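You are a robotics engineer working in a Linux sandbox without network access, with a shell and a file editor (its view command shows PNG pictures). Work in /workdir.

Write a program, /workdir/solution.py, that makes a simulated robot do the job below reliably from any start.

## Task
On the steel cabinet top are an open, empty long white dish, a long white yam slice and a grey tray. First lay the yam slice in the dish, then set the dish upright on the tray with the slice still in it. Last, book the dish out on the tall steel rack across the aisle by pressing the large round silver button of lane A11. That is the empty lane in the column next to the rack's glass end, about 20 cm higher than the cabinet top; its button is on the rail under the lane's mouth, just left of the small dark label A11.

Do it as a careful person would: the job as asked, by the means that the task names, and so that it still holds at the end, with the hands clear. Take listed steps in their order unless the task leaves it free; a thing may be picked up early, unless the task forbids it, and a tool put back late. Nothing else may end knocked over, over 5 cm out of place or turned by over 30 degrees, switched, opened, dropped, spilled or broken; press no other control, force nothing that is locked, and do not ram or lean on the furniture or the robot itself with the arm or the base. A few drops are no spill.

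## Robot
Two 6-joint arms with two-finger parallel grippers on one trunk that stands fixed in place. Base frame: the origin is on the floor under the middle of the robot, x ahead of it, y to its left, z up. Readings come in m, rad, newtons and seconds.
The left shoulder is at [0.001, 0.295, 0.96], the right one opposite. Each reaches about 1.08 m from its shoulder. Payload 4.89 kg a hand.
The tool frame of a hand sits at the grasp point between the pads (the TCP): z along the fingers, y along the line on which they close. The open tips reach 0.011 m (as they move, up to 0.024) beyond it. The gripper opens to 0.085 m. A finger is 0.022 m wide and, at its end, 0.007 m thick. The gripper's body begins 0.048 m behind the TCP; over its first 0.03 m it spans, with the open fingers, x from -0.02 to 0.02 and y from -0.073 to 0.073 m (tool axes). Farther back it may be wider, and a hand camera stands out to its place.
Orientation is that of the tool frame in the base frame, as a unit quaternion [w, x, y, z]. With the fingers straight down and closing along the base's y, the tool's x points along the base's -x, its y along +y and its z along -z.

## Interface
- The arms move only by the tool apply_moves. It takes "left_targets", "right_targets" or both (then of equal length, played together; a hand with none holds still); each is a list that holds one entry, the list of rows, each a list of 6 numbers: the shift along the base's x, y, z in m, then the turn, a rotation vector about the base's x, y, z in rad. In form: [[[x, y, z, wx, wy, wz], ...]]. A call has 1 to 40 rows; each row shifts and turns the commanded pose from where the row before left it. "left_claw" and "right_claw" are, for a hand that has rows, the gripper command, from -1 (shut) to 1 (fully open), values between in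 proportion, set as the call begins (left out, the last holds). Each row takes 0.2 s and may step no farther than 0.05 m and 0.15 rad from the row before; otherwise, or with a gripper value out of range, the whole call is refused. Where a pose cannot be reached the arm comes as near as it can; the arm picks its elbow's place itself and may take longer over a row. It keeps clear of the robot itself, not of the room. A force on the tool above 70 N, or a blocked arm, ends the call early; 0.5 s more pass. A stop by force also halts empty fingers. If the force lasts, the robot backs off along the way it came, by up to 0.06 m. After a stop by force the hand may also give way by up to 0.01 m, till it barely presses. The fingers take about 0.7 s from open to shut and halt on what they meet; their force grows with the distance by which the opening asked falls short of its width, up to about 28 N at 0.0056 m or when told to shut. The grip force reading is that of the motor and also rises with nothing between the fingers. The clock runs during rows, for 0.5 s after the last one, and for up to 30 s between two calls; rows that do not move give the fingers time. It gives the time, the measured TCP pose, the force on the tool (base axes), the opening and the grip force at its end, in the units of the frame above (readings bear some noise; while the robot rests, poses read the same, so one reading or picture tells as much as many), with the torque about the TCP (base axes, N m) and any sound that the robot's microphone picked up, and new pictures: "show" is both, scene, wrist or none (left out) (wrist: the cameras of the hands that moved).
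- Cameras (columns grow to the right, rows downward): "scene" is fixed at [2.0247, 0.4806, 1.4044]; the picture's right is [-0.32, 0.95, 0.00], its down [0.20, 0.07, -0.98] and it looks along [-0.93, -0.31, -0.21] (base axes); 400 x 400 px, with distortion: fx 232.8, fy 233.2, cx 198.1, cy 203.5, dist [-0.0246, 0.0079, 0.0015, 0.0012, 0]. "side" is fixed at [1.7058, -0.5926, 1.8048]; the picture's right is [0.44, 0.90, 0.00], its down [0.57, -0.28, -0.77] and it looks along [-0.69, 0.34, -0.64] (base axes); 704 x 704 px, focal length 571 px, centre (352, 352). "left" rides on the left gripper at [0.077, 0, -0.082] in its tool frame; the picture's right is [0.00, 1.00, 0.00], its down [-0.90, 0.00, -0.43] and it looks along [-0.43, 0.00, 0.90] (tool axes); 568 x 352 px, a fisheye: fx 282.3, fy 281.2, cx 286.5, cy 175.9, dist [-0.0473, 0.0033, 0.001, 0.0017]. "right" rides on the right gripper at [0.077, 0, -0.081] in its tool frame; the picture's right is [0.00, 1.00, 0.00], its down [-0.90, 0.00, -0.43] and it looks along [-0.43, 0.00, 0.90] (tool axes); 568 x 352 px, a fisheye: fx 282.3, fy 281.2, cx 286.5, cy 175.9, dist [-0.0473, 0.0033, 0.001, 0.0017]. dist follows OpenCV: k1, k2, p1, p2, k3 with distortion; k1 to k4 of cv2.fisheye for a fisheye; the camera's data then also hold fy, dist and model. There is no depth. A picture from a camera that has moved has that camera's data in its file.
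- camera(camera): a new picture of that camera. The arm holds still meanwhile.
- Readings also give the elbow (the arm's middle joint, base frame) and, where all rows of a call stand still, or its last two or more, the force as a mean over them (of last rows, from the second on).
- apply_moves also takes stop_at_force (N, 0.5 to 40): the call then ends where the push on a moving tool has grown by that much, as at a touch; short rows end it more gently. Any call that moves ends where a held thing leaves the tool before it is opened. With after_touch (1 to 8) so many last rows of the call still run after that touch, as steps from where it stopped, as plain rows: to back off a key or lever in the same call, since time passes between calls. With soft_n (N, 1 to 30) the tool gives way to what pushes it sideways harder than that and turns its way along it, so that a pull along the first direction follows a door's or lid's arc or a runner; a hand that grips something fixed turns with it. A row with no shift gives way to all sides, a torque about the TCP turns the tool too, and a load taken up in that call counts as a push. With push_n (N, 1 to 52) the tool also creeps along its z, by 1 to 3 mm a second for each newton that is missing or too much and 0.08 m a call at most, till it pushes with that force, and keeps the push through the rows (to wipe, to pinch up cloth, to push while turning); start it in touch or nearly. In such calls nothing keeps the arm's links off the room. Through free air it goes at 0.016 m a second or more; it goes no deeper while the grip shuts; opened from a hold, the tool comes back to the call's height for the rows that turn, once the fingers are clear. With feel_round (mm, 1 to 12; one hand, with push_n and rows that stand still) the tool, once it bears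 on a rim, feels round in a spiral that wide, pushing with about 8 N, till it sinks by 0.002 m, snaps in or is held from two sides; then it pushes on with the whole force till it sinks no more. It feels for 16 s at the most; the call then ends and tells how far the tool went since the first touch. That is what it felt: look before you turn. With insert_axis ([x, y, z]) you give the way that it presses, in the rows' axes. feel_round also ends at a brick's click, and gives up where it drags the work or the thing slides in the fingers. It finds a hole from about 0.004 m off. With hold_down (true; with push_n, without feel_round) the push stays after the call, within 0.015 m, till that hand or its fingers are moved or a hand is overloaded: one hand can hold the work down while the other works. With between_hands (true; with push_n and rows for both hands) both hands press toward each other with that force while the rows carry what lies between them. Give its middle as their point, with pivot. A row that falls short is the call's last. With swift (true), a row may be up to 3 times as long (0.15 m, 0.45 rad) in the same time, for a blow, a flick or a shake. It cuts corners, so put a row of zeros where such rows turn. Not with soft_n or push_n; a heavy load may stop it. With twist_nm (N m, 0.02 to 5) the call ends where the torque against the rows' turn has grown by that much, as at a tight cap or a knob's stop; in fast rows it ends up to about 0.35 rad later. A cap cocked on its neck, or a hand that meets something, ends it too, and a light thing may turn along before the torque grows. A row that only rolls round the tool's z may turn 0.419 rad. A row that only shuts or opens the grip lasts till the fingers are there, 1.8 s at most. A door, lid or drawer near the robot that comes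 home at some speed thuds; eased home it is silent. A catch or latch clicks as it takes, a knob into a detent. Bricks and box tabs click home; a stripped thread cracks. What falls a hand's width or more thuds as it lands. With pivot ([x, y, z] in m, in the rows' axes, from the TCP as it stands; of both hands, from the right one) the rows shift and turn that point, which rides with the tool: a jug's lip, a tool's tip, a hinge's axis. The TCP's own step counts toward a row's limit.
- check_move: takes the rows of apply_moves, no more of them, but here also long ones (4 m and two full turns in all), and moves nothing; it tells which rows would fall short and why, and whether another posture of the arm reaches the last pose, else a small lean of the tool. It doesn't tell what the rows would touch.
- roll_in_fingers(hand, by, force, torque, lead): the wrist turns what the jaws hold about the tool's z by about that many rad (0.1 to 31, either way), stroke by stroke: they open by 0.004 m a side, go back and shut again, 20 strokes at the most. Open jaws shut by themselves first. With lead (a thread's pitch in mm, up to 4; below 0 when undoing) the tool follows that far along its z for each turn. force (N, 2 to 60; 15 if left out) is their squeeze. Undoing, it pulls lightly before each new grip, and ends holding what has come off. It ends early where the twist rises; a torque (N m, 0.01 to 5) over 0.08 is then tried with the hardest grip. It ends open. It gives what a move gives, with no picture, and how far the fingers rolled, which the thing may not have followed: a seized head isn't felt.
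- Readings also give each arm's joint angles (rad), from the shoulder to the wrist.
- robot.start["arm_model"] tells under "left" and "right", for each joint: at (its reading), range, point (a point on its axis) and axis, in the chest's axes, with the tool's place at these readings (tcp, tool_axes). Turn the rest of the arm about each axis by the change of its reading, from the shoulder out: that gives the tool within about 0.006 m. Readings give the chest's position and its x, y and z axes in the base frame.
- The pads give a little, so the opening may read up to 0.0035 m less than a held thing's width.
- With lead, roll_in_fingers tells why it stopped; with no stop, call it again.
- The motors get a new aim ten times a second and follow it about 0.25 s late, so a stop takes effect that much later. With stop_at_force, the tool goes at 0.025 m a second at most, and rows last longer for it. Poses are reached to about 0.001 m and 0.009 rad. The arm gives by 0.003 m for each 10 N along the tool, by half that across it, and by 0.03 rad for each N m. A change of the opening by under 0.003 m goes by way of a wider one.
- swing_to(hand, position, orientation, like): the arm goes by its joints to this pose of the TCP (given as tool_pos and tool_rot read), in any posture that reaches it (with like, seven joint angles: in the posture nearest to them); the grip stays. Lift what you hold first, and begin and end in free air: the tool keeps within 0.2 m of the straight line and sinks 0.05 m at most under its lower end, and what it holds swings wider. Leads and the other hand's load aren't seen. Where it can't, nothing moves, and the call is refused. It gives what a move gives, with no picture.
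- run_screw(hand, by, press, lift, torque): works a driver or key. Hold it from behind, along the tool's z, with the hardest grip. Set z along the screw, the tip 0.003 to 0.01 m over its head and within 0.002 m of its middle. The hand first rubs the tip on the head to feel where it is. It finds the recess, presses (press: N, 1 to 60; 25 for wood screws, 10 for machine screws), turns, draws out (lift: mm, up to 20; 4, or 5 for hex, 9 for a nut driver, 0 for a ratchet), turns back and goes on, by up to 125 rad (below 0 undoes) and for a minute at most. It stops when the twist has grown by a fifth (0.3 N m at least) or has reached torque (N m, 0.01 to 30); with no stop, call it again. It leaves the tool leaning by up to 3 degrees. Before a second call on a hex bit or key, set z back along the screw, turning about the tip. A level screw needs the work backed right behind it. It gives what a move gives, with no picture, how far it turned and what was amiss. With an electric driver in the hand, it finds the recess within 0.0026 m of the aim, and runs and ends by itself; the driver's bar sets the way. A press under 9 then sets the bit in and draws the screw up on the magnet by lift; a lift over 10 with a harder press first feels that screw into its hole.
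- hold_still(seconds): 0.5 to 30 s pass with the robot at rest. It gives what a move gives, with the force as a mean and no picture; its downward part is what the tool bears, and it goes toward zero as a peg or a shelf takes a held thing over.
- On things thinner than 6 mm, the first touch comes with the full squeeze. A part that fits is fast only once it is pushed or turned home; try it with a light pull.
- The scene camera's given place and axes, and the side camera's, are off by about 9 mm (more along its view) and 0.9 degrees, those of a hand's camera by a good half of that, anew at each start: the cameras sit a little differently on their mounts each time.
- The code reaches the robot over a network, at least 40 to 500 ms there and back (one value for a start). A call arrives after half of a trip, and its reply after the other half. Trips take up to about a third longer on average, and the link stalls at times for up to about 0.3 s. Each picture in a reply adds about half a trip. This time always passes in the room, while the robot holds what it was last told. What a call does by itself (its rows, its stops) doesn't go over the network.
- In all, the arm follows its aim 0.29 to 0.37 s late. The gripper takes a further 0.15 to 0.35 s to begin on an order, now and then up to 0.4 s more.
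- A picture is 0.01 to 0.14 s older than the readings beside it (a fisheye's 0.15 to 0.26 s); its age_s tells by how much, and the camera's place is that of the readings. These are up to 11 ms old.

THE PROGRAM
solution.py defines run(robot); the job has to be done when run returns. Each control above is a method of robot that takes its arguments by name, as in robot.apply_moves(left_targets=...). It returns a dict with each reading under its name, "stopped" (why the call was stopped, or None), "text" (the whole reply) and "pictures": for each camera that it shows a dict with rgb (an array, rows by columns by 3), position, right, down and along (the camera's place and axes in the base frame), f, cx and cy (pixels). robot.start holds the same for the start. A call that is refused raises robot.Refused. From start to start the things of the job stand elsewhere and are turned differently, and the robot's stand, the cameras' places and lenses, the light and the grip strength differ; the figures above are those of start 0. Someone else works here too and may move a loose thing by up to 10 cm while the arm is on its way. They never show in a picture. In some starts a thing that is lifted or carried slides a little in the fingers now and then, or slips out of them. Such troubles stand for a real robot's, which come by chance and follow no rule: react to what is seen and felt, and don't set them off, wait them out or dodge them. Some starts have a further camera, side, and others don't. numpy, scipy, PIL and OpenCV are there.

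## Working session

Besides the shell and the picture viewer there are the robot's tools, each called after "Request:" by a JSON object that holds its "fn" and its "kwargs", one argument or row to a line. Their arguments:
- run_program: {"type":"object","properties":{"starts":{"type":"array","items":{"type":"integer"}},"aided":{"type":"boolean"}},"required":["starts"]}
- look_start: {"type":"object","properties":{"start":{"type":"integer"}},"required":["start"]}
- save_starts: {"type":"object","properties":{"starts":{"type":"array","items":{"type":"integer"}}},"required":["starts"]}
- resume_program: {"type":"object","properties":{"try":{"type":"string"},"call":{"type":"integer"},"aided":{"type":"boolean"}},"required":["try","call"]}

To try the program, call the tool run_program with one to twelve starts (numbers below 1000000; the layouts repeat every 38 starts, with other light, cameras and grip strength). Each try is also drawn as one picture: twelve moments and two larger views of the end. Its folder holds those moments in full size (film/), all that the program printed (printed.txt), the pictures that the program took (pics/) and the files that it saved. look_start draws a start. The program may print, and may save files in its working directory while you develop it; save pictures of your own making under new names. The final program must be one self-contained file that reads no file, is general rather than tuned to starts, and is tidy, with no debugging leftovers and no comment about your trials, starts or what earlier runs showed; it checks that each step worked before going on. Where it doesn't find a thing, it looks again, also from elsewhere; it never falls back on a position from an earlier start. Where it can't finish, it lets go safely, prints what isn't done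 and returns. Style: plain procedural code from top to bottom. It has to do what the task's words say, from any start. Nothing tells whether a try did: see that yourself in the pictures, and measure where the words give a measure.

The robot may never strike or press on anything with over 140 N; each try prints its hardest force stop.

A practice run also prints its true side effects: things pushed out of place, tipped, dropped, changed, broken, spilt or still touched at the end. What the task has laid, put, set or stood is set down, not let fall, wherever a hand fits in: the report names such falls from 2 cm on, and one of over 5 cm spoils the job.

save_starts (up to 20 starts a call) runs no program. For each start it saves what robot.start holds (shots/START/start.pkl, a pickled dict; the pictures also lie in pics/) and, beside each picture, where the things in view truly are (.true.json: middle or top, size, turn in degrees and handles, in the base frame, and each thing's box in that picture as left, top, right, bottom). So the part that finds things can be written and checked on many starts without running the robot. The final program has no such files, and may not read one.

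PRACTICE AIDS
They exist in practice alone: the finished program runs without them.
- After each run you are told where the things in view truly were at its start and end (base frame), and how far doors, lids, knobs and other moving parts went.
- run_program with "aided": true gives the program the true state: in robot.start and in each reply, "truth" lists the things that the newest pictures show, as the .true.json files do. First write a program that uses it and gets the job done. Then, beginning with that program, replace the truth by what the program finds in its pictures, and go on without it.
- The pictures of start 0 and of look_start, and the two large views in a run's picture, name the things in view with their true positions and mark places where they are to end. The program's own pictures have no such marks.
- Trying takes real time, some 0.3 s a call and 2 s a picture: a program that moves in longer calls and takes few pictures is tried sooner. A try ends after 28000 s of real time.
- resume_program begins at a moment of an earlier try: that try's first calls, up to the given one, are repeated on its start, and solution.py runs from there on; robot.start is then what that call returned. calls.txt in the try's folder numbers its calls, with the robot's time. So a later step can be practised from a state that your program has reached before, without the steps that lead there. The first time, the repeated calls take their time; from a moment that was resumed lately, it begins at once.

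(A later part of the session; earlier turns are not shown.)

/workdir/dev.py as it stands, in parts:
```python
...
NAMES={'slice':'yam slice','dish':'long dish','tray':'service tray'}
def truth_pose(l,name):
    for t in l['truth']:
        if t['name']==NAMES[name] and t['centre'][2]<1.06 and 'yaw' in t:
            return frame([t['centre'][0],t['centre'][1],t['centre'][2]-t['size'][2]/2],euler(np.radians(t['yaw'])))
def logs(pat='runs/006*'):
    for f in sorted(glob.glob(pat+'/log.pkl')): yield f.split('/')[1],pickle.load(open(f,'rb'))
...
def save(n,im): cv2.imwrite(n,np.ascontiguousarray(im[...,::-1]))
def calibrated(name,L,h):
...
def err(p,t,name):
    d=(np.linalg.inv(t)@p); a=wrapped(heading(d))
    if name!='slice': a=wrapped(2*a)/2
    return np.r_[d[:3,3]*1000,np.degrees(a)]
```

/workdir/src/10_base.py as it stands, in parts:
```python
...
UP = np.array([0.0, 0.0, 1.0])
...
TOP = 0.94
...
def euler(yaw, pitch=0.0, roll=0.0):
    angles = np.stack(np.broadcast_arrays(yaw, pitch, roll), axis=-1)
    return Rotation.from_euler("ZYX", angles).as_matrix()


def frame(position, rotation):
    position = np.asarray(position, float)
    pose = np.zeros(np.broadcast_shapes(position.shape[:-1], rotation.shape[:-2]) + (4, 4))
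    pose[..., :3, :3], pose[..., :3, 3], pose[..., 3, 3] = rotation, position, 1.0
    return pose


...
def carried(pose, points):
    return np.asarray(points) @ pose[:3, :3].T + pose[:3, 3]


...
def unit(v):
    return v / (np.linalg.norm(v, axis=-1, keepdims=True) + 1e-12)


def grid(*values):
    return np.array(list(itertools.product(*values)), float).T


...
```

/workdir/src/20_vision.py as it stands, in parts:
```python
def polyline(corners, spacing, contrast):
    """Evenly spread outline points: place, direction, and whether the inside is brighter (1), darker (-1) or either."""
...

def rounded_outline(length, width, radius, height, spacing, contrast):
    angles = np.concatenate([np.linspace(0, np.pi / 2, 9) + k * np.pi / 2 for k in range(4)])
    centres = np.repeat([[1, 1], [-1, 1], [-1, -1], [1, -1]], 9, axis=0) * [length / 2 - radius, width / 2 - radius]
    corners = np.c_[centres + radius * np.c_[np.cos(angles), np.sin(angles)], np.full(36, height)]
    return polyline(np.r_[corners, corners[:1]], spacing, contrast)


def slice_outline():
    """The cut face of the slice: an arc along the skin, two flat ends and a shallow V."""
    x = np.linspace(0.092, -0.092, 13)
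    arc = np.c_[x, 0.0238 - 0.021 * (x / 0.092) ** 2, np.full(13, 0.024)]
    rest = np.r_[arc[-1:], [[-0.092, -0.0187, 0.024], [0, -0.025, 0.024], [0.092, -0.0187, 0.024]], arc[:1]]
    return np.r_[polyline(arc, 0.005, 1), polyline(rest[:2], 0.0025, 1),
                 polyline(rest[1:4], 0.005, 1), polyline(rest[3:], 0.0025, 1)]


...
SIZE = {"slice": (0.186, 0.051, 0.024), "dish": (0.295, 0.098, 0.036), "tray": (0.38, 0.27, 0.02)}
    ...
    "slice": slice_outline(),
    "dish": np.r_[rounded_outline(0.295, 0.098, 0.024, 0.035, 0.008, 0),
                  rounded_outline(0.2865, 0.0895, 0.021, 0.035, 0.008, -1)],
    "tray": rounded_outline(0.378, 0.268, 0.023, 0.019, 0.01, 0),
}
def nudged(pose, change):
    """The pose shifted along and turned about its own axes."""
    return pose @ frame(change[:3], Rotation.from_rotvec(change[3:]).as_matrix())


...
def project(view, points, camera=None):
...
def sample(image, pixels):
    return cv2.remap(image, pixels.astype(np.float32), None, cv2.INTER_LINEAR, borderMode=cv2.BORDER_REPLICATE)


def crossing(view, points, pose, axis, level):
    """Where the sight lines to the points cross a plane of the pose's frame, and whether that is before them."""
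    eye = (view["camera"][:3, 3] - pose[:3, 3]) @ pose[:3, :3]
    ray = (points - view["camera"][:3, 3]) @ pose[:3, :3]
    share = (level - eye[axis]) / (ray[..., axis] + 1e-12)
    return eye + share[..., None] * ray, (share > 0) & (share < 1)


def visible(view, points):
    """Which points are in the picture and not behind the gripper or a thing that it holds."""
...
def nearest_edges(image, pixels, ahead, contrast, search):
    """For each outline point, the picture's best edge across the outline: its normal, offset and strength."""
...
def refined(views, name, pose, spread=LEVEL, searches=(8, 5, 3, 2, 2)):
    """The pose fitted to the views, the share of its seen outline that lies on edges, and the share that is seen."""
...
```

```bash
cd /workdir && python3 - <<'EOF'
s=open('src/20_vision.py').read()
a=s.index('def rounded_outline'); b=s.index('def slice_outline')
s=s[:a]+'''def rounded_outline(length, width, radius, height, spacings, contrast):
    """A rectangle with round corners; spacings are those on its ends and on its long sides."""
    sides = []
    for k, (x, y) in enumerate([(1, 1), (-1, 1), (-1, -1), (1, -1)]):
        angles = np.linspace(0, np.pi / 2, 9) + k * np.pi / 2
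        sides.append(np.c_[x * (length / 2 - radius) + radius * np.cos(angles),
                           y * (width / 2 - radius) + radius * np.sin(angles), np.full(9, height)])
    return np.concatenate([polyline(np.r_[sides[k - 1][4:], sides[k][:5]], spacings[k % 2], contrast) for k in range(4)])


'''+s[b:]
s=s.replace('0.035, 0.008, 0)','0.035, (0.005, 0.011), 0)').replace('0.035, 0.008, -1)','0.035, (0.005, 0.011), -1)').replace('0.019, 0.01, 0)','0.019, (0.008, 0.01), 0)')
s=s.replace('x = np.linspace(0.092, -0.092, 13)','x = np.linspace(0.0924, -0.0924, 13)').replace('0.0238 - 0.021 * (x / 0.092) ** 2','0.024 - 0.021 * (x / 0.0924) ** 2').replace('[[-0.092, -0.0187, 0.024], [0, -0.025, 0.024], [0.092, -0.0187, 0.024]]','[[-0.0924, -0.019, 0.024], [0, -0.0252, 0.024], [0.0924, -0.019, 0.024]]')
s+='''

IN_HAND = np.array([0.008, 0.0015, 0.008, 0.02, 0.08, 0.02])


def in_hand(view, name, expected):
    """The pose of the held thing, which may have slid along, down or round in the fingers, and the fit's support."""
    fits = []
    for along, down, tilt in grid([0, -0.01, 0.01], [0, 0.008], [0, -0.12, 0.12]).T:
        pose, support, _ = refined([view], name, nudged(expected, [along, 0, -down, 0, tilt, 0]), IN_HAND, (12, 8, 5, 3, 2))
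        change = np.linalg.inv(expected) @ pose
        fits.append((support - 2 * np.linalg.norm(change[:3, 3]) - 0.2 * abs(change[2, 0]), pose))
    support, pose = max(fits, key=lambda fit: fit[0])
    return pose, support
'''
open('src/20_vision.py','w').write(s)
EOF
cat > t.py <<'EOF'
exec(open('dev.py').read())
for name,L in logs():
    V=calibrated(name,L,'right')
    for v in V:
        if v['tag'] in('around slice','around wall'):
            n='slice' if 'slice' in v['tag'] else 'dish'; rel=np.linalg.inv(v['tool'])@truth_pose(v,n)
        if v['tag'] in ('lifted slice','over dish','lifted dish','over tray'):
            T=truth_pose(v,n)
            if T is None: continue
            tilt=[t['tilt'] for t in v['truth'] if t['name']==NAMES[n]][0]
            t=time.time(); p,s=in_hand(v,n,v['tool']@rel)
            c=carried(p,[0,0,SIZE[n][2]/2])-carried(T,[0,0,SIZE[n][2]/2])
            print(name[9:],v['tag'],'open',v['opening'],'sup %.2f'%s,'err',c@T[:3,:3]*1000,'tilt %.1f/%.1f'%(np.degrees(np.arccos(p[2,2])),tilt),'slid',err(T,v['tool']@rel,n).round(0))
print(time.time()-t)
EOF
python3 t.py
```

```text
38 lifted slice open 0.0489 sup 0.97 err [ 0.81 -0.1  -2.83] tilt 0.3/0.0 slid [-1.  1. -1.  0.]
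38 over dish open 0.0489 sup 0.99 err [ 0.13 -0.59 -3.58] tilt 1.0/1.0 slid [-0.  1. -0. -0.]
38 lifted dish open 0.0056 sup 0.99 err [-3.67  0.15  1.73] tilt 1.0/0.0 slid [ 0.  1.  0. -0.]
38 over tray open 0.0056 sup 0.97 err [-2.64 -0.47  3.23] tilt 0.9/1.0 slid [ 0.  2. -0. -0.]
40 lifted slice open 0.0485 sup 0.97 err [-0.48 -0.1  -3.23] tilt 0.2/0.0 slid [-0. -0. -0.  0.]
40 over dish open 0.0485 sup 0.97 err [ 0.12 -0.31 -3.86] tilt 0.6/0.0 slid [ 0.  0.  0. -1.]
40 lifted dish open 0.005 sup 0.99 err [-0.27 -0.37  1.96] tilt 0.7/0.0 slid [ 0.  1.  1. -0.]
40 over tray open 0.005 sup 0.99 err [-0.3  -0.3   3.13] tilt 1.4/0.0 slid [ 0.  2.  1. -0.]
46 lifted slice open 0.0489 sup 0.81 err [-2.35  0.7  -2.75] tilt 2.2/0.0 slid [ 0.  0. -0. -0.]
46 over dish open 0.0489 sup 0.99 err [ 0.48  0.45 -2.52] tilt 0.9/1.0 slid [-0. -0. -1. -0.]
46 lifted dish open 0.0051 sup 0.92 err [-0.22  0.2   1.39] tilt 0.4/0.0 slid [ 0.  0.  2. -0.]
46 over tray open 0.0051 sup 0.99 err [-0.31 -0.52  1.62] tilt 0.3/0.0 slid [0. 1. 2. 0.]
49 lifted slice open 0.0484 sup 0.89 err [ 0.61  1.23 -3.1 ] tilt 1.7/0.0 slid [ 0. -1. -0. -0.]
49 over dish open 0.0484 sup 0.93 err [-0.38  0.81 -3.3 ] tilt 1.3/0.0 slid [ 1. -1. -0. -0.]
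49 lifted dish open 0.0048 sup 0.98 err [-10.11  -0.69   1.85] tilt 0.6/0.0 slid [-0.  1.  1.  0.]
49 over tray open 0.0048 sup 0.99 err [ 0.98 -0.7   1.94] tilt 0.6/0.0 slid [-1.  1.  1. -0.]
53 lifted slice open 0.0499 sup 0.97 err [-0.53 -0.01 -2.45] tilt 1.3/0.0 slid [ 0. -0. -1.  0.]
53 over dish open 0.0499 sup 0.98 err [-1.34  0.39 -3.74] tilt 3.3/0.0 slid [ 0. -1. -0.  0.]
53 lifted dish open 0.0052 sup 0.98 err [9.97 1.29 2.3 ] tilt 1.1/0.0 slid [-0. -2.  0.  0.]
53 over tray open 0.0047 sup 0.99 err [-0.11  1.97  2.57] tilt 2.3/1.0 slid [ 0. -4. -5. -0.]
55 lifted slice open 0.0492 sup 0.91 err [-0.67  0.28 -2.74] tilt 0.4/0.0 slid [-0.  0. -0.  0.]
55 over dish open 0.0492 sup 0.97 err [ 1.72  1.68 -2.31] tilt 0.5/0.0 slid [-1. -1. -3. -3.]
55 lifted dish open 0.0053 sup 0.92 err [-1.19  0.93  1.46] tilt 0.6/0.0 slid [-0. -1.  2.  0.]
55 over tray open 0.0053 sup 0.99 err [-2.11  1.01  1.3 ] tilt 1.2/1.0 slid [-1. -1.  2. -0.]
62 lifted slice open 0.0483 sup 0.95 err [ 0.42  0.16 -4.28] tilt 0.6/0.0 slid [ 0.  0. -0. -0.]
62 over dish open 0.0483 sup 0.95 err [ 2.09  0.98 -3.56] tilt 1.7/1.0 slid [-0. -0. -0. -0.]
62 lifted dish open 0.0052 sup 0.90 err [-0.7  -0.06  1.74] tilt 0.7/1.0 slid [-0. -2.  1.  1.]
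62 over tray open 0.0052 sup 0.86 err [-1.53 -0.22  1.73] tilt 0.5/1.0 slid [ 1. -2.  1.  1.]
63 lifted slice open 0.0486 sup 0.89 err [-0.6   0.54 -3.42] tilt 0.5/0.0 slid [ 1. -1. -1.  0.]
63 over dish open 0.0486 sup 0.99 err [ 0.98 -0.63 -2.18] tilt 0.2/0.0 slid [ 0.  0. -1.  0.]
63 lifted dish open 0.0052 sup 0.99 err [5.09 1.94 1.78] tilt 0.9/0.0 slid [-0. -2.  2. -0.]
63 over tray open 0.0052 sup 0.99 err [5.74 1.71 2.33] tilt 1.0/0.0 slid [-0. -2.  1. -0.]
66 lifted slice open 0.0486 sup 0.97 err [-2.46  0.61 -4.24] tilt 0.4/0.0 slid [0. 0. 0. 0.]
66 over dish open 0.0486 sup 0.97 err [-1.58  0.49 -3.64] tilt 0.4/0.0 slid [ 0.  0. -0. -0.]
66 lifted dish open 0.0048 sup 0.99 err [-0.37 -1.52  2.35] tilt 0.8/0.0 slid [ 0.  2.  0. -0.]
66 over tray open 0.0051 sup 0.92 err [ 0.17 -1.53  2.7 ] tilt 0.6/0.0 slid [-0.  1.  0. -0.]
67 lifted slice open 0.0486 sup 0.99 err [ 0.59  0.33 -1.61] tilt 0.2/0.0 slid [ 1. -0. -1.  0.]
67 over dish open 0.0486 sup 0.99 err [-0.32  0.51 -2.6 ] tilt 0.4/0.0 slid [ 1. -0.  0. -1.]
67 lifted dish open 0.0053 sup 0.99 err [0.28 1.98 3.25] tilt 1.7/1.0 slid [-0. -2.  0. -1.]
67 over tray open 0.0053 sup 0.97 err [-0.21  1.73  3.42] tilt 1.6/0.0 slid [ 0. -2.  0. -0.]
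73 lifted slice open 0.0483 sup 0.88 err [-0.56  0.49 -3.27] tilt 1.7/0.0 slid [-0. -0. -0.  0.]
73 over dish open 0.0 sup 0.10 err [-42.15 -95.78  50.57] tilt 6.9/0.0 slid [ 29. 100. -47.   8.]
73 lifted slice open 0.0481 sup 0.96 err [-2.89  1.26 -2.67] tilt 1.6/0.0 slid [-0. -0. -1.  0.]
73 over dish open 0.0 sup 0.03 err [ -16.89 -108.38   45.59] tilt 0.4/0.0 slid [ -0. 109. -47.   9.]
73 lifted slice open 0.0483 sup 0.97 err [-1.26  1.37 -4.05] tilt 0.3/0.0 slid [-0. -1. -0.  0.]
73 over dish open 0.0483 sup 0.98 err [ 0.06  0.54 -3.38] tilt 1.0/1.0 slid [-1. -0. -6. -1.]
73 lifted dish open 0.0 sup 0.76 err [-7.36 -8.97 33.96] tilt 2.9/0.0 slid [ -2.   8. -40.  -1.]
73 over tray open 0.0 sup 0.31 err [ 316.72 -413.65   41.7 ] tilt 2.3/0.0 slid [-466. -236.  -37.   79.]
74 lifted slice open 0.049 sup 0.84 err [-4.51  2.59 -3.54] tilt 3.5/0.0 slid [ 0. -2. -0. -1.]
74 over dish open 0.049 sup 0.97 err [ 0.56  2.33 -2.2 ] tilt 0.5/0.0 slid [-0. -2. -1. -1.]
74 lifted dish open 0.0053 sup 0.99 err [ 0.19 -0.35  3.47] tilt 1.9/0.0 slid [ 0.  2. -0. -0.]
74 over tray open 0.0 sup 0.09 err [ 4.76 61.37 45.86] tilt 9.2/0.0 slid [ -9. -60. -39.  -0.]
74 lifted dish open 0.0055 sup 0.99 err [ 0.61 -0.37  2.24] tilt 2.0/0.0 slid [-1.  2.  1.  0.]
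74 over tray open 0.0055 sup 0.99 err [ 0.18 -0.39  2.57] tilt 1.8/0.0 slid [-0.  2.  1.  0.]
0.3058607578277588
```

```bash
cd /workdir && cat > t.py <<'EOF'
exec(open('dev.py').read())
np.set_printoptions(precision=1,linewidth=250)
D={name:calibrated(name,L,'right') for name,L in logs()}
for n,groups in (('slice',(('around slice','lifted slice','slice down'),('hover slice','slice released'),('look slice','look dish'))),('dish',(('around wall','lifted dish','dish down'),('hover dish','dish released'),('look dish',))),('tray',(('look tray','final'),))):
    o=OUTLINE[n]
    nrm=np.c_[o[:,4],-o[:,3],0*o[:,3]]
    if n!='tray': print(n,'x',(o[::3,0]*1000).round(0)); print(n,'y',(o[::3,1]*1000).round(0))
    for tags in groups:
        A=[]
        for name,V in D.items():
            for v in V:
                T=truth_pose(v,n)
                if v['tag'] not in tags or T is None or v['opening']==0: continue
                px=project(v,carried(T,o[:,:3])); ah=project(v,carried(T,o[:,:3]+0.0005*o[:,3:6])); out=project(v,carried(T,o[:,:3]+0.001*nrm))
                nr,off,st=nearest_edges(v['image'],px,ah,o[:,6],5 if 'look' not in tags[0] else 2)
                mm=off/np.sum((out-px)*nr,1); mm[~visible(v,carried(T,o[:,:3]))|(st<2)]=np.nan; A.append(mm)
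        import warnings; warnings.simplefilter('ignore')
        print(tags[0],np.nanmedian(A,0)[::3])
EOF
python3 t.py
```

```text
slice x [ 90.  76.  62.  47.  33.  18.   3. -13. -28. -42. -57. -71. -85. -92. -92. -92. -85. -70. -55. -40. -25. -10.   5.  20.  35.  50.  65.  80.  92.  92.  92.]
slice y [  4.  10.  15.  18.  21.  23.  24.  24.  22.  19.  16.  11.   6.  -1.  -8. -15. -20. -21. -22. -23. -24. -25. -25. -24. -23. -22. -21. -20. -18. -10.  -3.]
around slice [-0.8 -0.4 -0.5 -0.1 -0.3 -0.1 -0.1 -0.   0.2  0.2  0.1  0.2 -0.   0.   0.2  0.1 -0.2 -0.2 -0.1 -0.2 -0.9 -0.8 -0.9 -0.9 -0.8 -0.7 -0.9 -0.5 -0.4 -0.1 -0.1]
hover slice [-0.5 -0.3 -0.1  0.3  0.3  0.6  0.8  0.5  0.5  0.6  0.4  0.5  0.  -0.1 -0.1 -0.2 -0.2 -0.2 -0.1  0.  -0.1  0.  -0.2 -0.3 -0.1 -0.3 -0.2  0.3 -0.2  0.2  0.2]
look slice [ 0.1  0.1  0.4  0.6  0.7  0.7  1.   0.9  0.8  0.9  0.7  0.6  0.4 -0.4 -0.2 -0.3 -0.2 -0.2 -0.1  0.1  0.  -0.   0.1  0.1  0.1  0.1  0.1  0.1 -0.3  0.1  0.2]
dish x [ 142.  147.  148.  148.  148.  146.  136.  104.   71.   38.    5.  -27.  -60.  -93. -126. -145. -148. -148. -148. -148. -145. -126.  -93.  -60.  -27.    5.   38.   71.  104.  136.  143.  143.  143.  143.  141.  122.   89.   55.   22.  -11.  -44.
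  -78. -111. -139. -143. -143. -143. -143. -139. -111.  -78.  -44.  -11.   22.   55.   89.  122.]
dish y [-40. -27. -12.   2.  17.  32.  45.  49.  49.  49.  49.  49.  49.  49.  49.  36.  22.   7.  -7. -22. -36. -49. -49. -49. -49. -49. -49. -49. -49. -45. -28. -13.   3.  18.  32.  45.  45.  45.  45.  45.  45.  45.  45.  37.  23.   8.  -8. -23. -37.
 -45. -45. -45. -45. -45. -45. -45. -45.]
around wall [-0.6  0.1 -0.3 -0.1 -0.2 -0.6 -0.7  0.3  0.4  1.   1.2  1.3  1.6  1.7  nan  nan  nan  nan  nan  nan  nan -3.5 -0.5  0.  -0.2  0.1  0.5  0.4 -0.7 -1.6 -0.2 -0.4 -0.2 -0.2 -2.   0.9  1.2  0.8  1.5  2.   1.7  1.9  3.4  nan  nan  nan  nan  nan  nan
 -0.6 -0.1  0.3  1.2  0.5  0.4  0.2 -0.3]
hover dish [-1.  -0.5 -0.3  0.1  0.3  0.3 -1.7  0.1  0.5  0.5  0.8  0.8  0.8  1.   0.1  1.7  nan  nan  nan  nan -1.9 -2.5 -0.4 -0.3 -0.4 -0.4 -0.4 -0.2  0.2 -1.9 -0.9 -0.9 -0.7  0.4 -0.5 -0.9  0.8  0.6  0.8  1.   1.   0.9  2.   0.6  nan  nan  nan  nan -2.5
 -0.4 -0.6 -0.5 -0.4 -0.2 -0.   0.1 -1.6]
look dish [-0.7  0.2  0.4  0.5  0.4  0.6 -2.1 -0.5 -0.3 -0.3 -0.1  0.2 -0.   0.3 -0.5 -0.3 -0.  -0.1  0.2  0.1 -0.3 -0.4 -0.4  0.2  0.2  0.   0.1 -0.2  0.6 -1.2 -0.6 -0.4 -0.2 -0.2 -0.8 -2.1 -0.3 -0.5 -0.4 -0.3  0.1  0.1  0.4 -1.5 -0.6 -0.8 -1.  -0.6 -1.5
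 -0.2 -0.2  0.   0.   0.3  0.3  0.3 -0.8]
look tray [-0.5  0.3  1.3  0.1  0.5  1.1  0.5 -0.   0.2 -0.6 -1.3 -0.6 -0.1 -0.2 -0.1 -0.2 -0.2 -0.3  0.1  0.4  0.2 -0.5 -0.4 -0.8  0.1  0.1  0.5  0.8  0.8  0.4  0.7  0.8  0.9  0.3  0.1  0.5  0.2  0.5  0.7  0.6  0.6  0.3  0.3  0.2  0.5 -0.6]
```

```bash
cd /workdir && sed -i 's/0.295, 0.098, 0.024, 0.035,/0.295, 0.0985, 0.027, 0.036,/; s/0.2865, 0.0895, 0.021, 0.035,/0.286, 0.09, 0.025, 0.036,/; s/0.378, 0.268, 0.023, 0.019/0.378, 0.269, 0.023, 0.019/; s/0.024 - 0.021 \*/0.0239 - 0.021 */; s/\[0, -0.0252, 0.024\]/[0, -0.0245, 0.024]/; s/-0.019, 0.024\]/-0.0186, 0.024]/g' src/20_vision.py && cat > t.py <<'EOF'
exec(open('dev.py').read())
rows=[]
for name,L in logs():
    if name[-2:] not in ('38','53','74'): continue
    V=calibrated(name,L,'left')
    row=[]
    for tag in ('rack far','rack mid','rack near'):
        v=[v for v in V if v['tag']==tag][0]
        b=[t for u in V for t in u['truth'] if 'button' in t['name']]
        row.append(v['picture']['rgb'].copy())
        u=project(v,np.array(b[-1]['handles'][0])); cv2.circle(row[-1],(int(u[0]),int(u[1])),14,(255,0,0),1)
    rows.append(np.hstack(row)); print(name,b[-1],set(t['name'] for u in V for t in u['truth']))
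save('v/a.png',np.vstack(rows))
EOF
python3 t.py
```

```text
006_start38 {'name': 'lane b nine button', 'centre': [0.715, 0.884, 0.939], 'handles': [[0.715, 0.877, 0.939]], 'moves': 'slides', 'axis': [0.0, 1.0, 0.0], 'now': -0.0, 'shut_open': [0.0, 0.004]} {'lane c eleven button', 'lane c ten button', 'lane c twelve button', 'lane a twelve button', 'lane a nine button', 'pumpkin slice', 'lane a ten button', 'lane b nine button', 'dish lid', 'yam slice', 'long dish', 'service tray', 'lane b eleven button', 'lane b ten button', 'lane a thirteen button', 'lane b thirteen button', 'lane a eleven button', 'lane b twelve button'}
006_start53 {'name': 'lane c twelve button', 'centre': [0.775, 0.834, 1.254], 'handles': [[0.775, 0.827, 1.254]], 'moves': 'slides', 'axis': [0.0, 1.0, 0.0], 'now': -0.0, 'shut_open': [0.0, 0.004]} {'lane c eleven button', 'lane c ten button', 'lane c twelve button', 'lane a twelve button', 'lane a nine button', 'lane a fourteen button', 'lane a ten button', 'lane b nine button', 'dish lid', 'yam slice', 'long dish', 'service tray', 'lane b eleven button', 'lane a thirteen button', 'lane b ten button', 'lane b thirteen button', 'lane a eleven button', 'lane b twelve button'}
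006_start74 {'name': 'lane b thirteen button', 'centre': [1.06, 0.12, 1.359], 'handles': [[1.055, 0.115, 1.359]], 'moves': 'slides', 'axis': [0.71, 0.71, 0.0], 'now': -0.0, 'shut_open': [0.0, 0.004]} {'lane c eleven button', 'lane c ten button', 'lane c twelve button', 'lane a twelve button', 'lane a nine button', 'lane a fourteen button', 'lane a ten button', 'lane b nine button', 'dish lid', 'yam slice', 'long dish', 'service tray', 'lane b eleven button', 'lane b ten button', 'lane a thirteen button', 'lane b thirteen button', 'lane a eleven button', 'lane b twelve button'}
```

View /workdir/v/a.png

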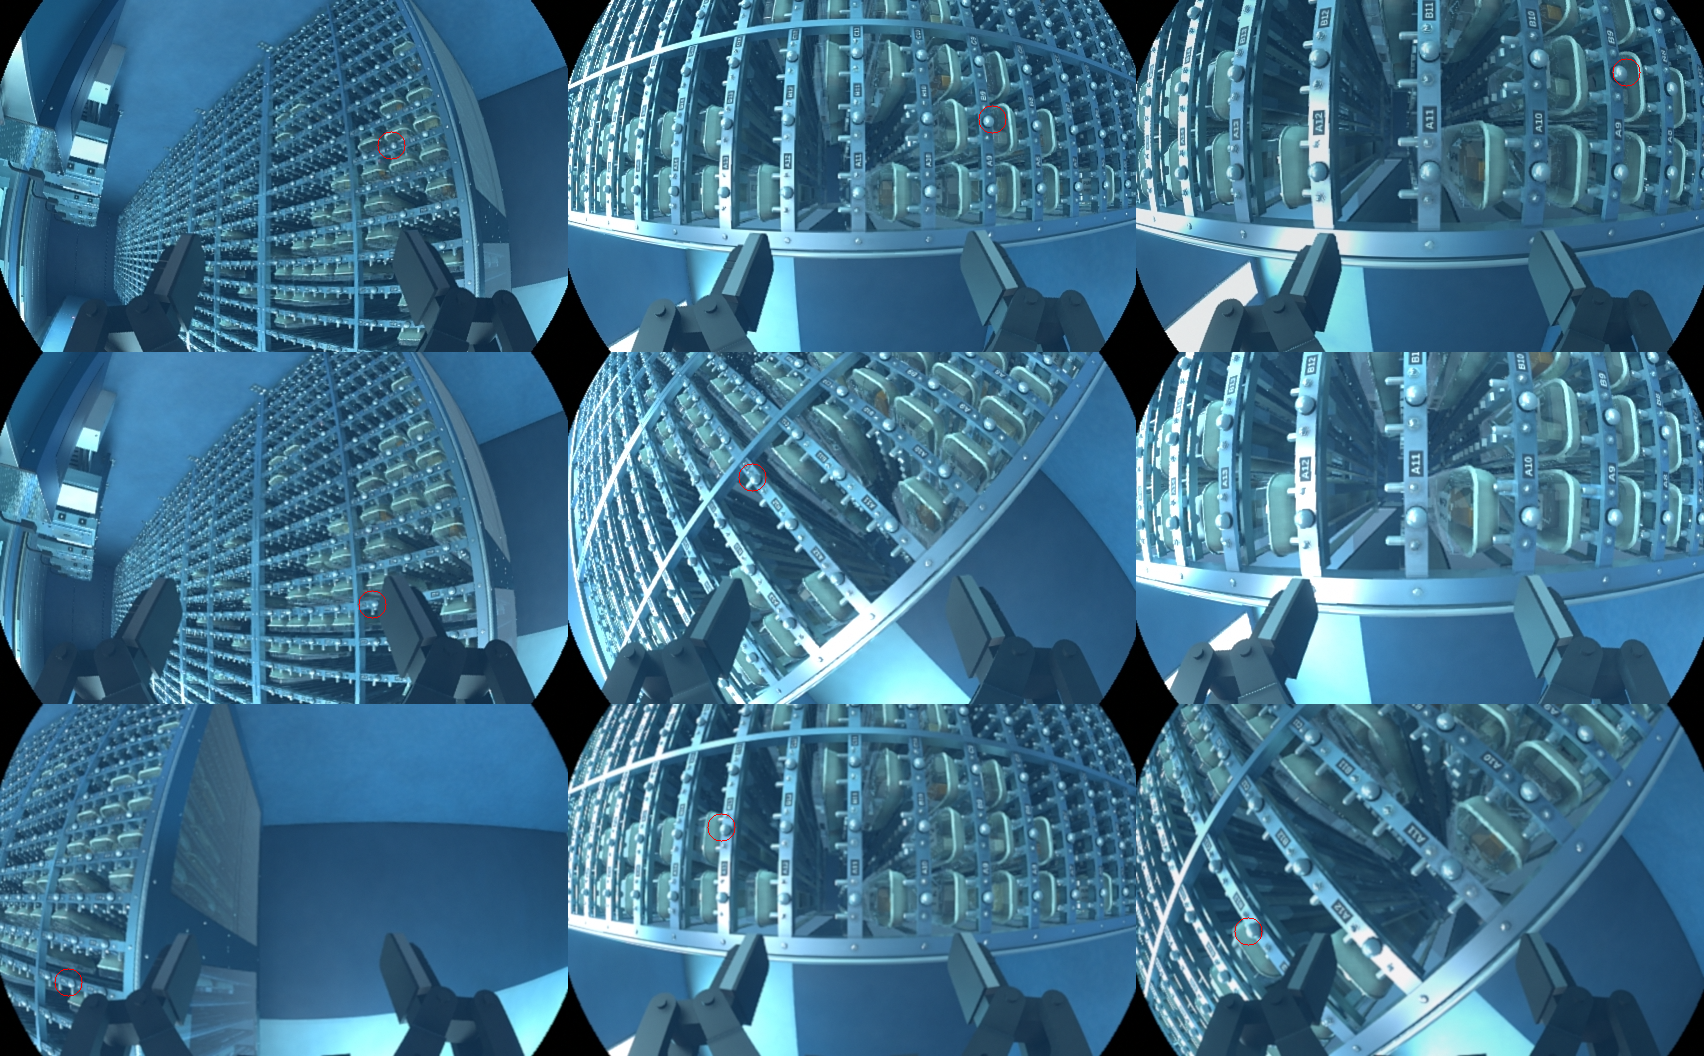

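```bash
cd /workdir && cat > src/30_rack.py <<'EOF'


def upright_faces(views, places):
    """For each place on the floor, how well views from different heights agree on the level edges above it."""
    points = places[:, None] + np.arange(TOP - 0.15, TOP + 0.55, 0.004)[:, None] * UP
    seen = np.all([visible(view, points) for view in views], axis=0)[:, 1:]
    slopes = [np.diff(sample(view["image"][..., 1], project(view, points)), axis=1) for view in views]
    slopes = [seen * slope / np.hypot(slope, 10.0) for slope in slopes]
    agreement = sum((a * b).sum(axis=1) for a, b in itertools.combinations(slopes, 2))
    return agreement / (len(views) * (len(views) - 1) / 2) / np.maximum(seen.sum(axis=1), 40)
EOF
cat > t.py <<'EOF'
exec(open('dev.py').read())
ims=[]
for name,L in logs():
    V=calibrated(name,L,'left')
    b=np.array([t for u in V for t in u['truth'] if 'a eleven' in t['name']][-1]['handles'][0])
    F=[v for v in V if v['tag']=='rack far']
    x,y=np.meshgrid(np.arange(1.6,0.1,-0.01),np.arange(1.3,-0.2,-0.01),indexing='ij')
    t=time.time(); m=upright_faces(F,np.c_[x.ravel(),y.ravel(),0*x.ravel()]).reshape(x.shape); print(name,m.max(),time.time()-t)
    im=cv2.cvtColor(cv2.resize(np.clip(128+m*400,0,255).astype(np.uint8),None,fx=2.5,fy=2.5,interpolation=cv2.INTER_NEAREST),cv2.COLOR_GRAY2RGB)
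    cv2.circle(im,(int((1.305-b[1])*250),int((1.605-b[0])*250)),3,(255,0,0),1); ims.append(im)
save('v/a.png',np.vstack([np.hstack(ims[i:i+4]) for i in (0,8)]))
EOF
python3 t.py
```

```text
006_start38 0.4327123476111371 6.743250370025635
006_start40 0.45692081727843353 7.002174139022827
006_start46 0.473414269046507 6.249497652053833
006_start49 0.4540209616384199 6.309767007827759
006_start53 0.47116192408970425 6.411000728607178
006_start55 0.45216136302762816 6.96954870223999
006_start62 0.4314948428760875 6.577667713165283
006_start63 0.42080582019894625 7.1750242710113525
006_start66 0.4455557284147843 6.40487813949585
006_start67 0.4942441463470459 6.27613639831543
006_start73 0.4349126494332646 6.785079002380371
006_start74 0.40740325603079286 6.7831785678863525
```

View /workdir/v/a.png

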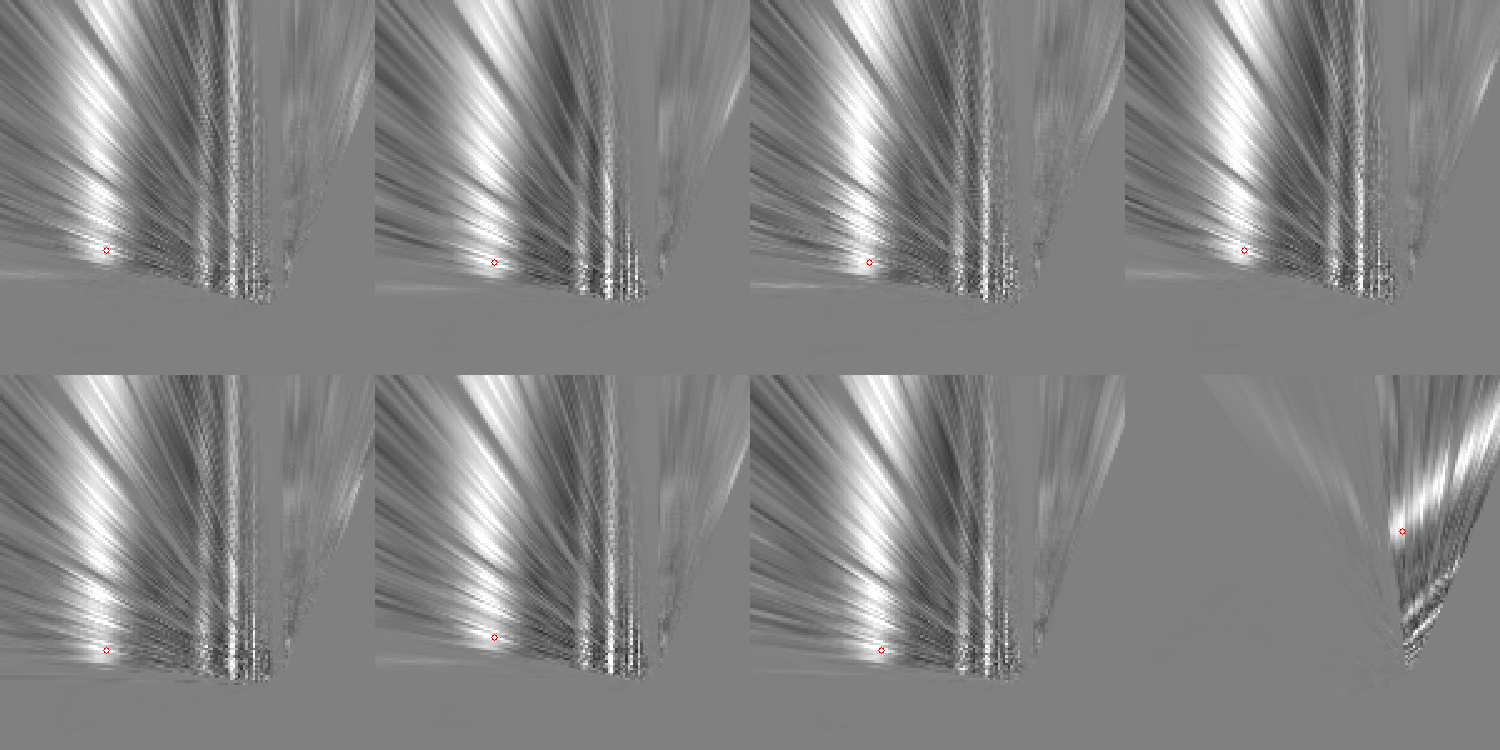

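```bash
cd /workdir && cat >> dev.py <<'EOF'
def true_button(V):
    t=[t for u in V for t in u['truth'] if 'a eleven' in t['name']][-1]
    n=unit(np.array(t['axis'])); return frame(t['handles'][0],np.c_[np.cross(n,UP),-UP,n])
EOF
cat > t.py <<'EOF'
exec(open('dev.py').read())
ims=[];labs=[]
for name,L in logs():
    V=calibrated(name,L,'left'); B=true_button(V)
    row=[]
    for tag in ('rack near','rack close'):
        v=[v for v in V if v['tag']==tag][0]
        x,y=np.meshgrid(np.arange(-0.09,0.11,0.00025),np.arange(-0.025,0.025,0.00025))
        im=sample(v['picture']['rgb'].astype(np.float32),project(v,carried(B,np.stack([x,y,0*x+0.011],-1)))).astype(np.uint8)
        a=np.linspace(0,6.28,20)
        for q in np.c_[0.009*np.cos(a),0.009*np.sin(a),0*a+0.003]:
            hit,_=crossing(v,carried(B,q),B,2,0.011); cv2.circle(im,(int(360+hit[0]/0.00025),int(100+hit[1]/0.00025)),1,(255,0,0),-1)
        cv2.rectangle(im,(360+176-44,100-24),(360+176+44,124),(255,0,0),1)
        row.append(im)
    ims.append(np.hstack(row))
save('v/a.png',np.vstack(ims[:12:2]+ims[-1:]))
EOF
python3 t.py
```

```text
(no output)
```

View /workdir/v/a.png

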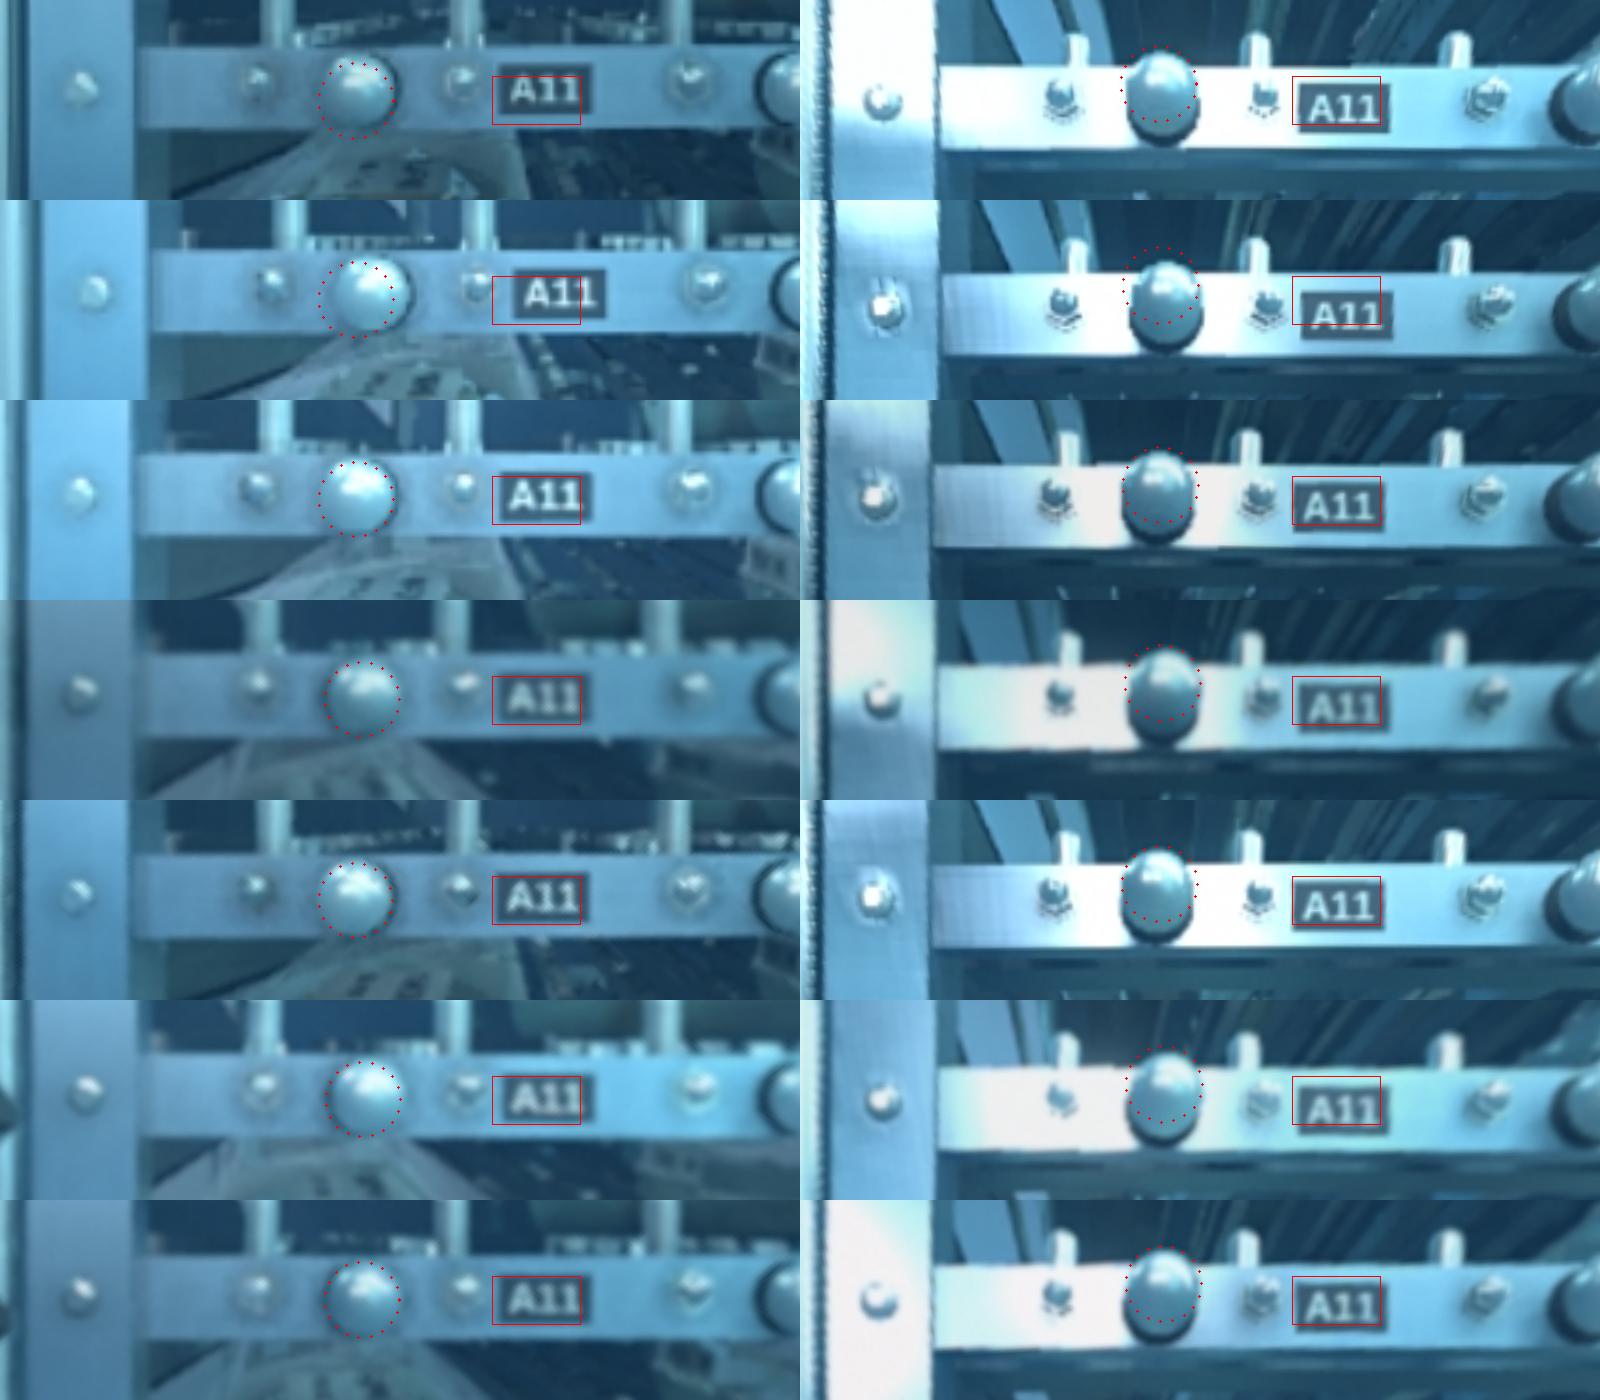

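```bash
cd /workdir && cat > src/30_rack.py <<'EOF'


RAIL_PITCH, RAIL_HEIGHT = 0.105, 0.020
LANE_LEVEL = TOP + 0.2
LABEL_TO_BUTTON = np.array([-0.046, 0.0, -0.0135])


def wall_frame(position, yaw):
    """A frame on an upright face that is seen looking along yaw: x to the right, y down, z into the face."""
    return frame(position, euler(yaw) @ np.array([[0.0, 0, 1], [-1, 0, 0], [0, -1, 0]]))


def rack_corner(views):
    """Where the rail at the lane's level meets the rack's left end, from views above one another, or None.

    The front is the upright plane on which the level edges of all views fall into step with the rails' pitch."""
    eye, phases = views[0]["camera"][:3, 3] * [1, 1, 0], 35
    bearings, ranges = np.radians(np.arange(-60, 140, 1.5)), np.geomspace(0.25, 1.3, 110)
    rays = np.c_[np.cos(bearings), np.sin(bearings), 0 * bearings]
    heights = LANE_LEVEL + RAIL_PITCH * (np.arange(7 * phases + 1) - 0.5) / phases - 3.5 * RAIL_PITCH
    edges, count = 0.0, 0.0
    for view in views:
        camera, slopes = view["camera"][:3, 3], np.linspace(-2.5, 2.5, 2501)
        fan = camera + rays[:, None] + slopes[:, None] * UP
        at = np.clip(np.searchsorted(slopes, (heights - camera[2]) / ranges[:, None]), 0, len(slopes) - 1)
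        step = np.abs(np.diff(sample(view["image"][..., 1], project(view, fan))[:, at]))
        seen = visible(view, fan)[:, at[:, 1:]]
        step = step / (step + 10.0)
        step -= np.sum(step * seen, axis=-1, keepdims=True) / np.maximum(seen.sum(axis=-1, keepdims=True), 1)
        edges += (step * seen).reshape(len(rays), len(ranges), 7, phases).sum(axis=2)
        count += seen.sum(axis=-1) / phases
    half = round(RAIL_HEIGHT / 2 / RAIL_PITCH * phases)
    rails = (np.roll(edges, half, axis=-1) + np.roll(edges, -half, axis=-1)) / 2 / np.maximum(count, 7)[..., None]
    best = (0.0,)
    for yaw, distance in grid(np.radians(np.arange(0, 130, 1.0)), ranges[:85]).T:
        reach = distance / np.maximum(np.cos(bearings - yaw), 0.01)
        hits = np.flatnonzero(reach < ranges[-1])
        along = rails[hits, np.searchsorted(ranges * 1.0076, reach[hits])]
        phase = np.argmax(along.sum(axis=0))
        if along[:, phase].sum() > best[0]:
            best = (along[:, phase].sum(), yaw, reach, hits, along[:, phase], phase)
    _, yaw, reach, hits, along, phase = best
    end = hits[np.argmax(np.cumsum(along - 0.4 * np.percentile(along, 85)))]
    print('   ',best[0],np.percentile(along,85))
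    return wall_frame(eye + reach[end] * rays[end] + (LANE_LEVEL + RAIL_PITCH * (phase / phases - 0.5)) * UP, yaw)
EOF
cat > t.py <<'EOF'
exec(open('dev.py').read())
acc=[]
for name,L in logs():
    V=calibrated(name,L,'left'); B=true_button(V)
    t=time.time(); W=rack_corner([v for v in V if v['tag']=='rack far']); d=np.linalg.inv(B)@W
    print(name,d[:3,3]*1000,np.degrees(d[0,2]).round(1),round(time.time()-t,1))
    v=[v for v in V if v['tag']=='rack close'][0]
    x,y=np.meshgrid(np.arange(0.026,0.066,0.0001),np.arange(-0.014,0.014,0.0001))
    im=sample(v['picture']['rgb'][...,1].astype(np.float32),project(v,carried(B,np.stack([x,y,0*x+0.0135],-1))))
    if not acc: ref=im[50:230,60:340]
    _,s,_,loc=cv2.minMaxLoc(cv2.matchTemplate(im,ref,cv2.TM_CCOEFF_NORMED)); acc.append(im[loc[1]:loc[1]+180,loc[0]:loc[0]+280]); print('     ',round(s,2),loc)
m=cv2.resize(np.mean(acc,0),None,fx=4,fy=4,interpolation=cv2.INTER_CUBIC); m=cv2.cvtColor(np.clip((m-m.min())*255/(m.max()-m.min()),0,255).astype(np.uint8),cv2.COLOR_GRAY2RGB)
for i in range(0,1120,40):
    for j in range(0,720,40): cv2.circle(m,(i,j),3 if (i-560)%200==0 and (j-360)%200==0 else 1,(255,0,0),-1)
save('v/a.png',m)
EOF
python3 t.py
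```

```text
    3.233375830995729 0.13000266689192566
006_start38 [43.96  1.5  31.4 ] 2.0 1.6
      1.0 (60, 50)
    3.102836107509363 0.13425834464145434
006_start40 [107.05   4.5   12.91] 0.0 1.6
      0.97 (51, 50)
    3.4676676283941092 0.15724627060335794
006_start46 [243.65   7.5   18.81] 1.0 1.4
      0.97 (70, 70)
    3.7992049776976047 0.1644228988398982
006_start49 [153.73   4.5   30.83] 2.0 1.3
      0.98 (57, 63)
    3.161353442818571 0.11143701227743233
006_start53 [4.29 4.5  5.7 ] 0.0 1.4
      0.98 (49, 48)
    3.7090956855245887 0.13493220056516708
006_start55 [-41.91   1.5   17.44] 0.0 1.4
      0.98 (49, 42)
    2.51936887978834 0.10563079787215698
006_start62 [124.06  -1.5   24.96] 2.0 1.4
      0.97 (64, 49)
    3.3975162195031077 0.12374846462014497
006_start63 [82.25  4.5  24.17] 1.0 1.4
      0.98 (43, 47)
    3.986464962319459 0.15633118233965013
006_start66 [114.31   1.5   18.84] 0.0 1.6
      0.99 (48, 45)
    2.6799757037475054 0.13327054243601308
006_start67 [244.45   4.5   22.2 ] 1.0 1.8
      0.97 (59, 54)
    3.4802476695918116 0.13241482974235647
006_start73 [227.88   1.5    9.91] 0.0 1.4
      0.97 (63, 56)
    1.8393444218448214 0.03552321454914883
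006_start74 [-750.65  -34.5  -202.19] -0.0 1.3
      0.96 (57, 48)
```

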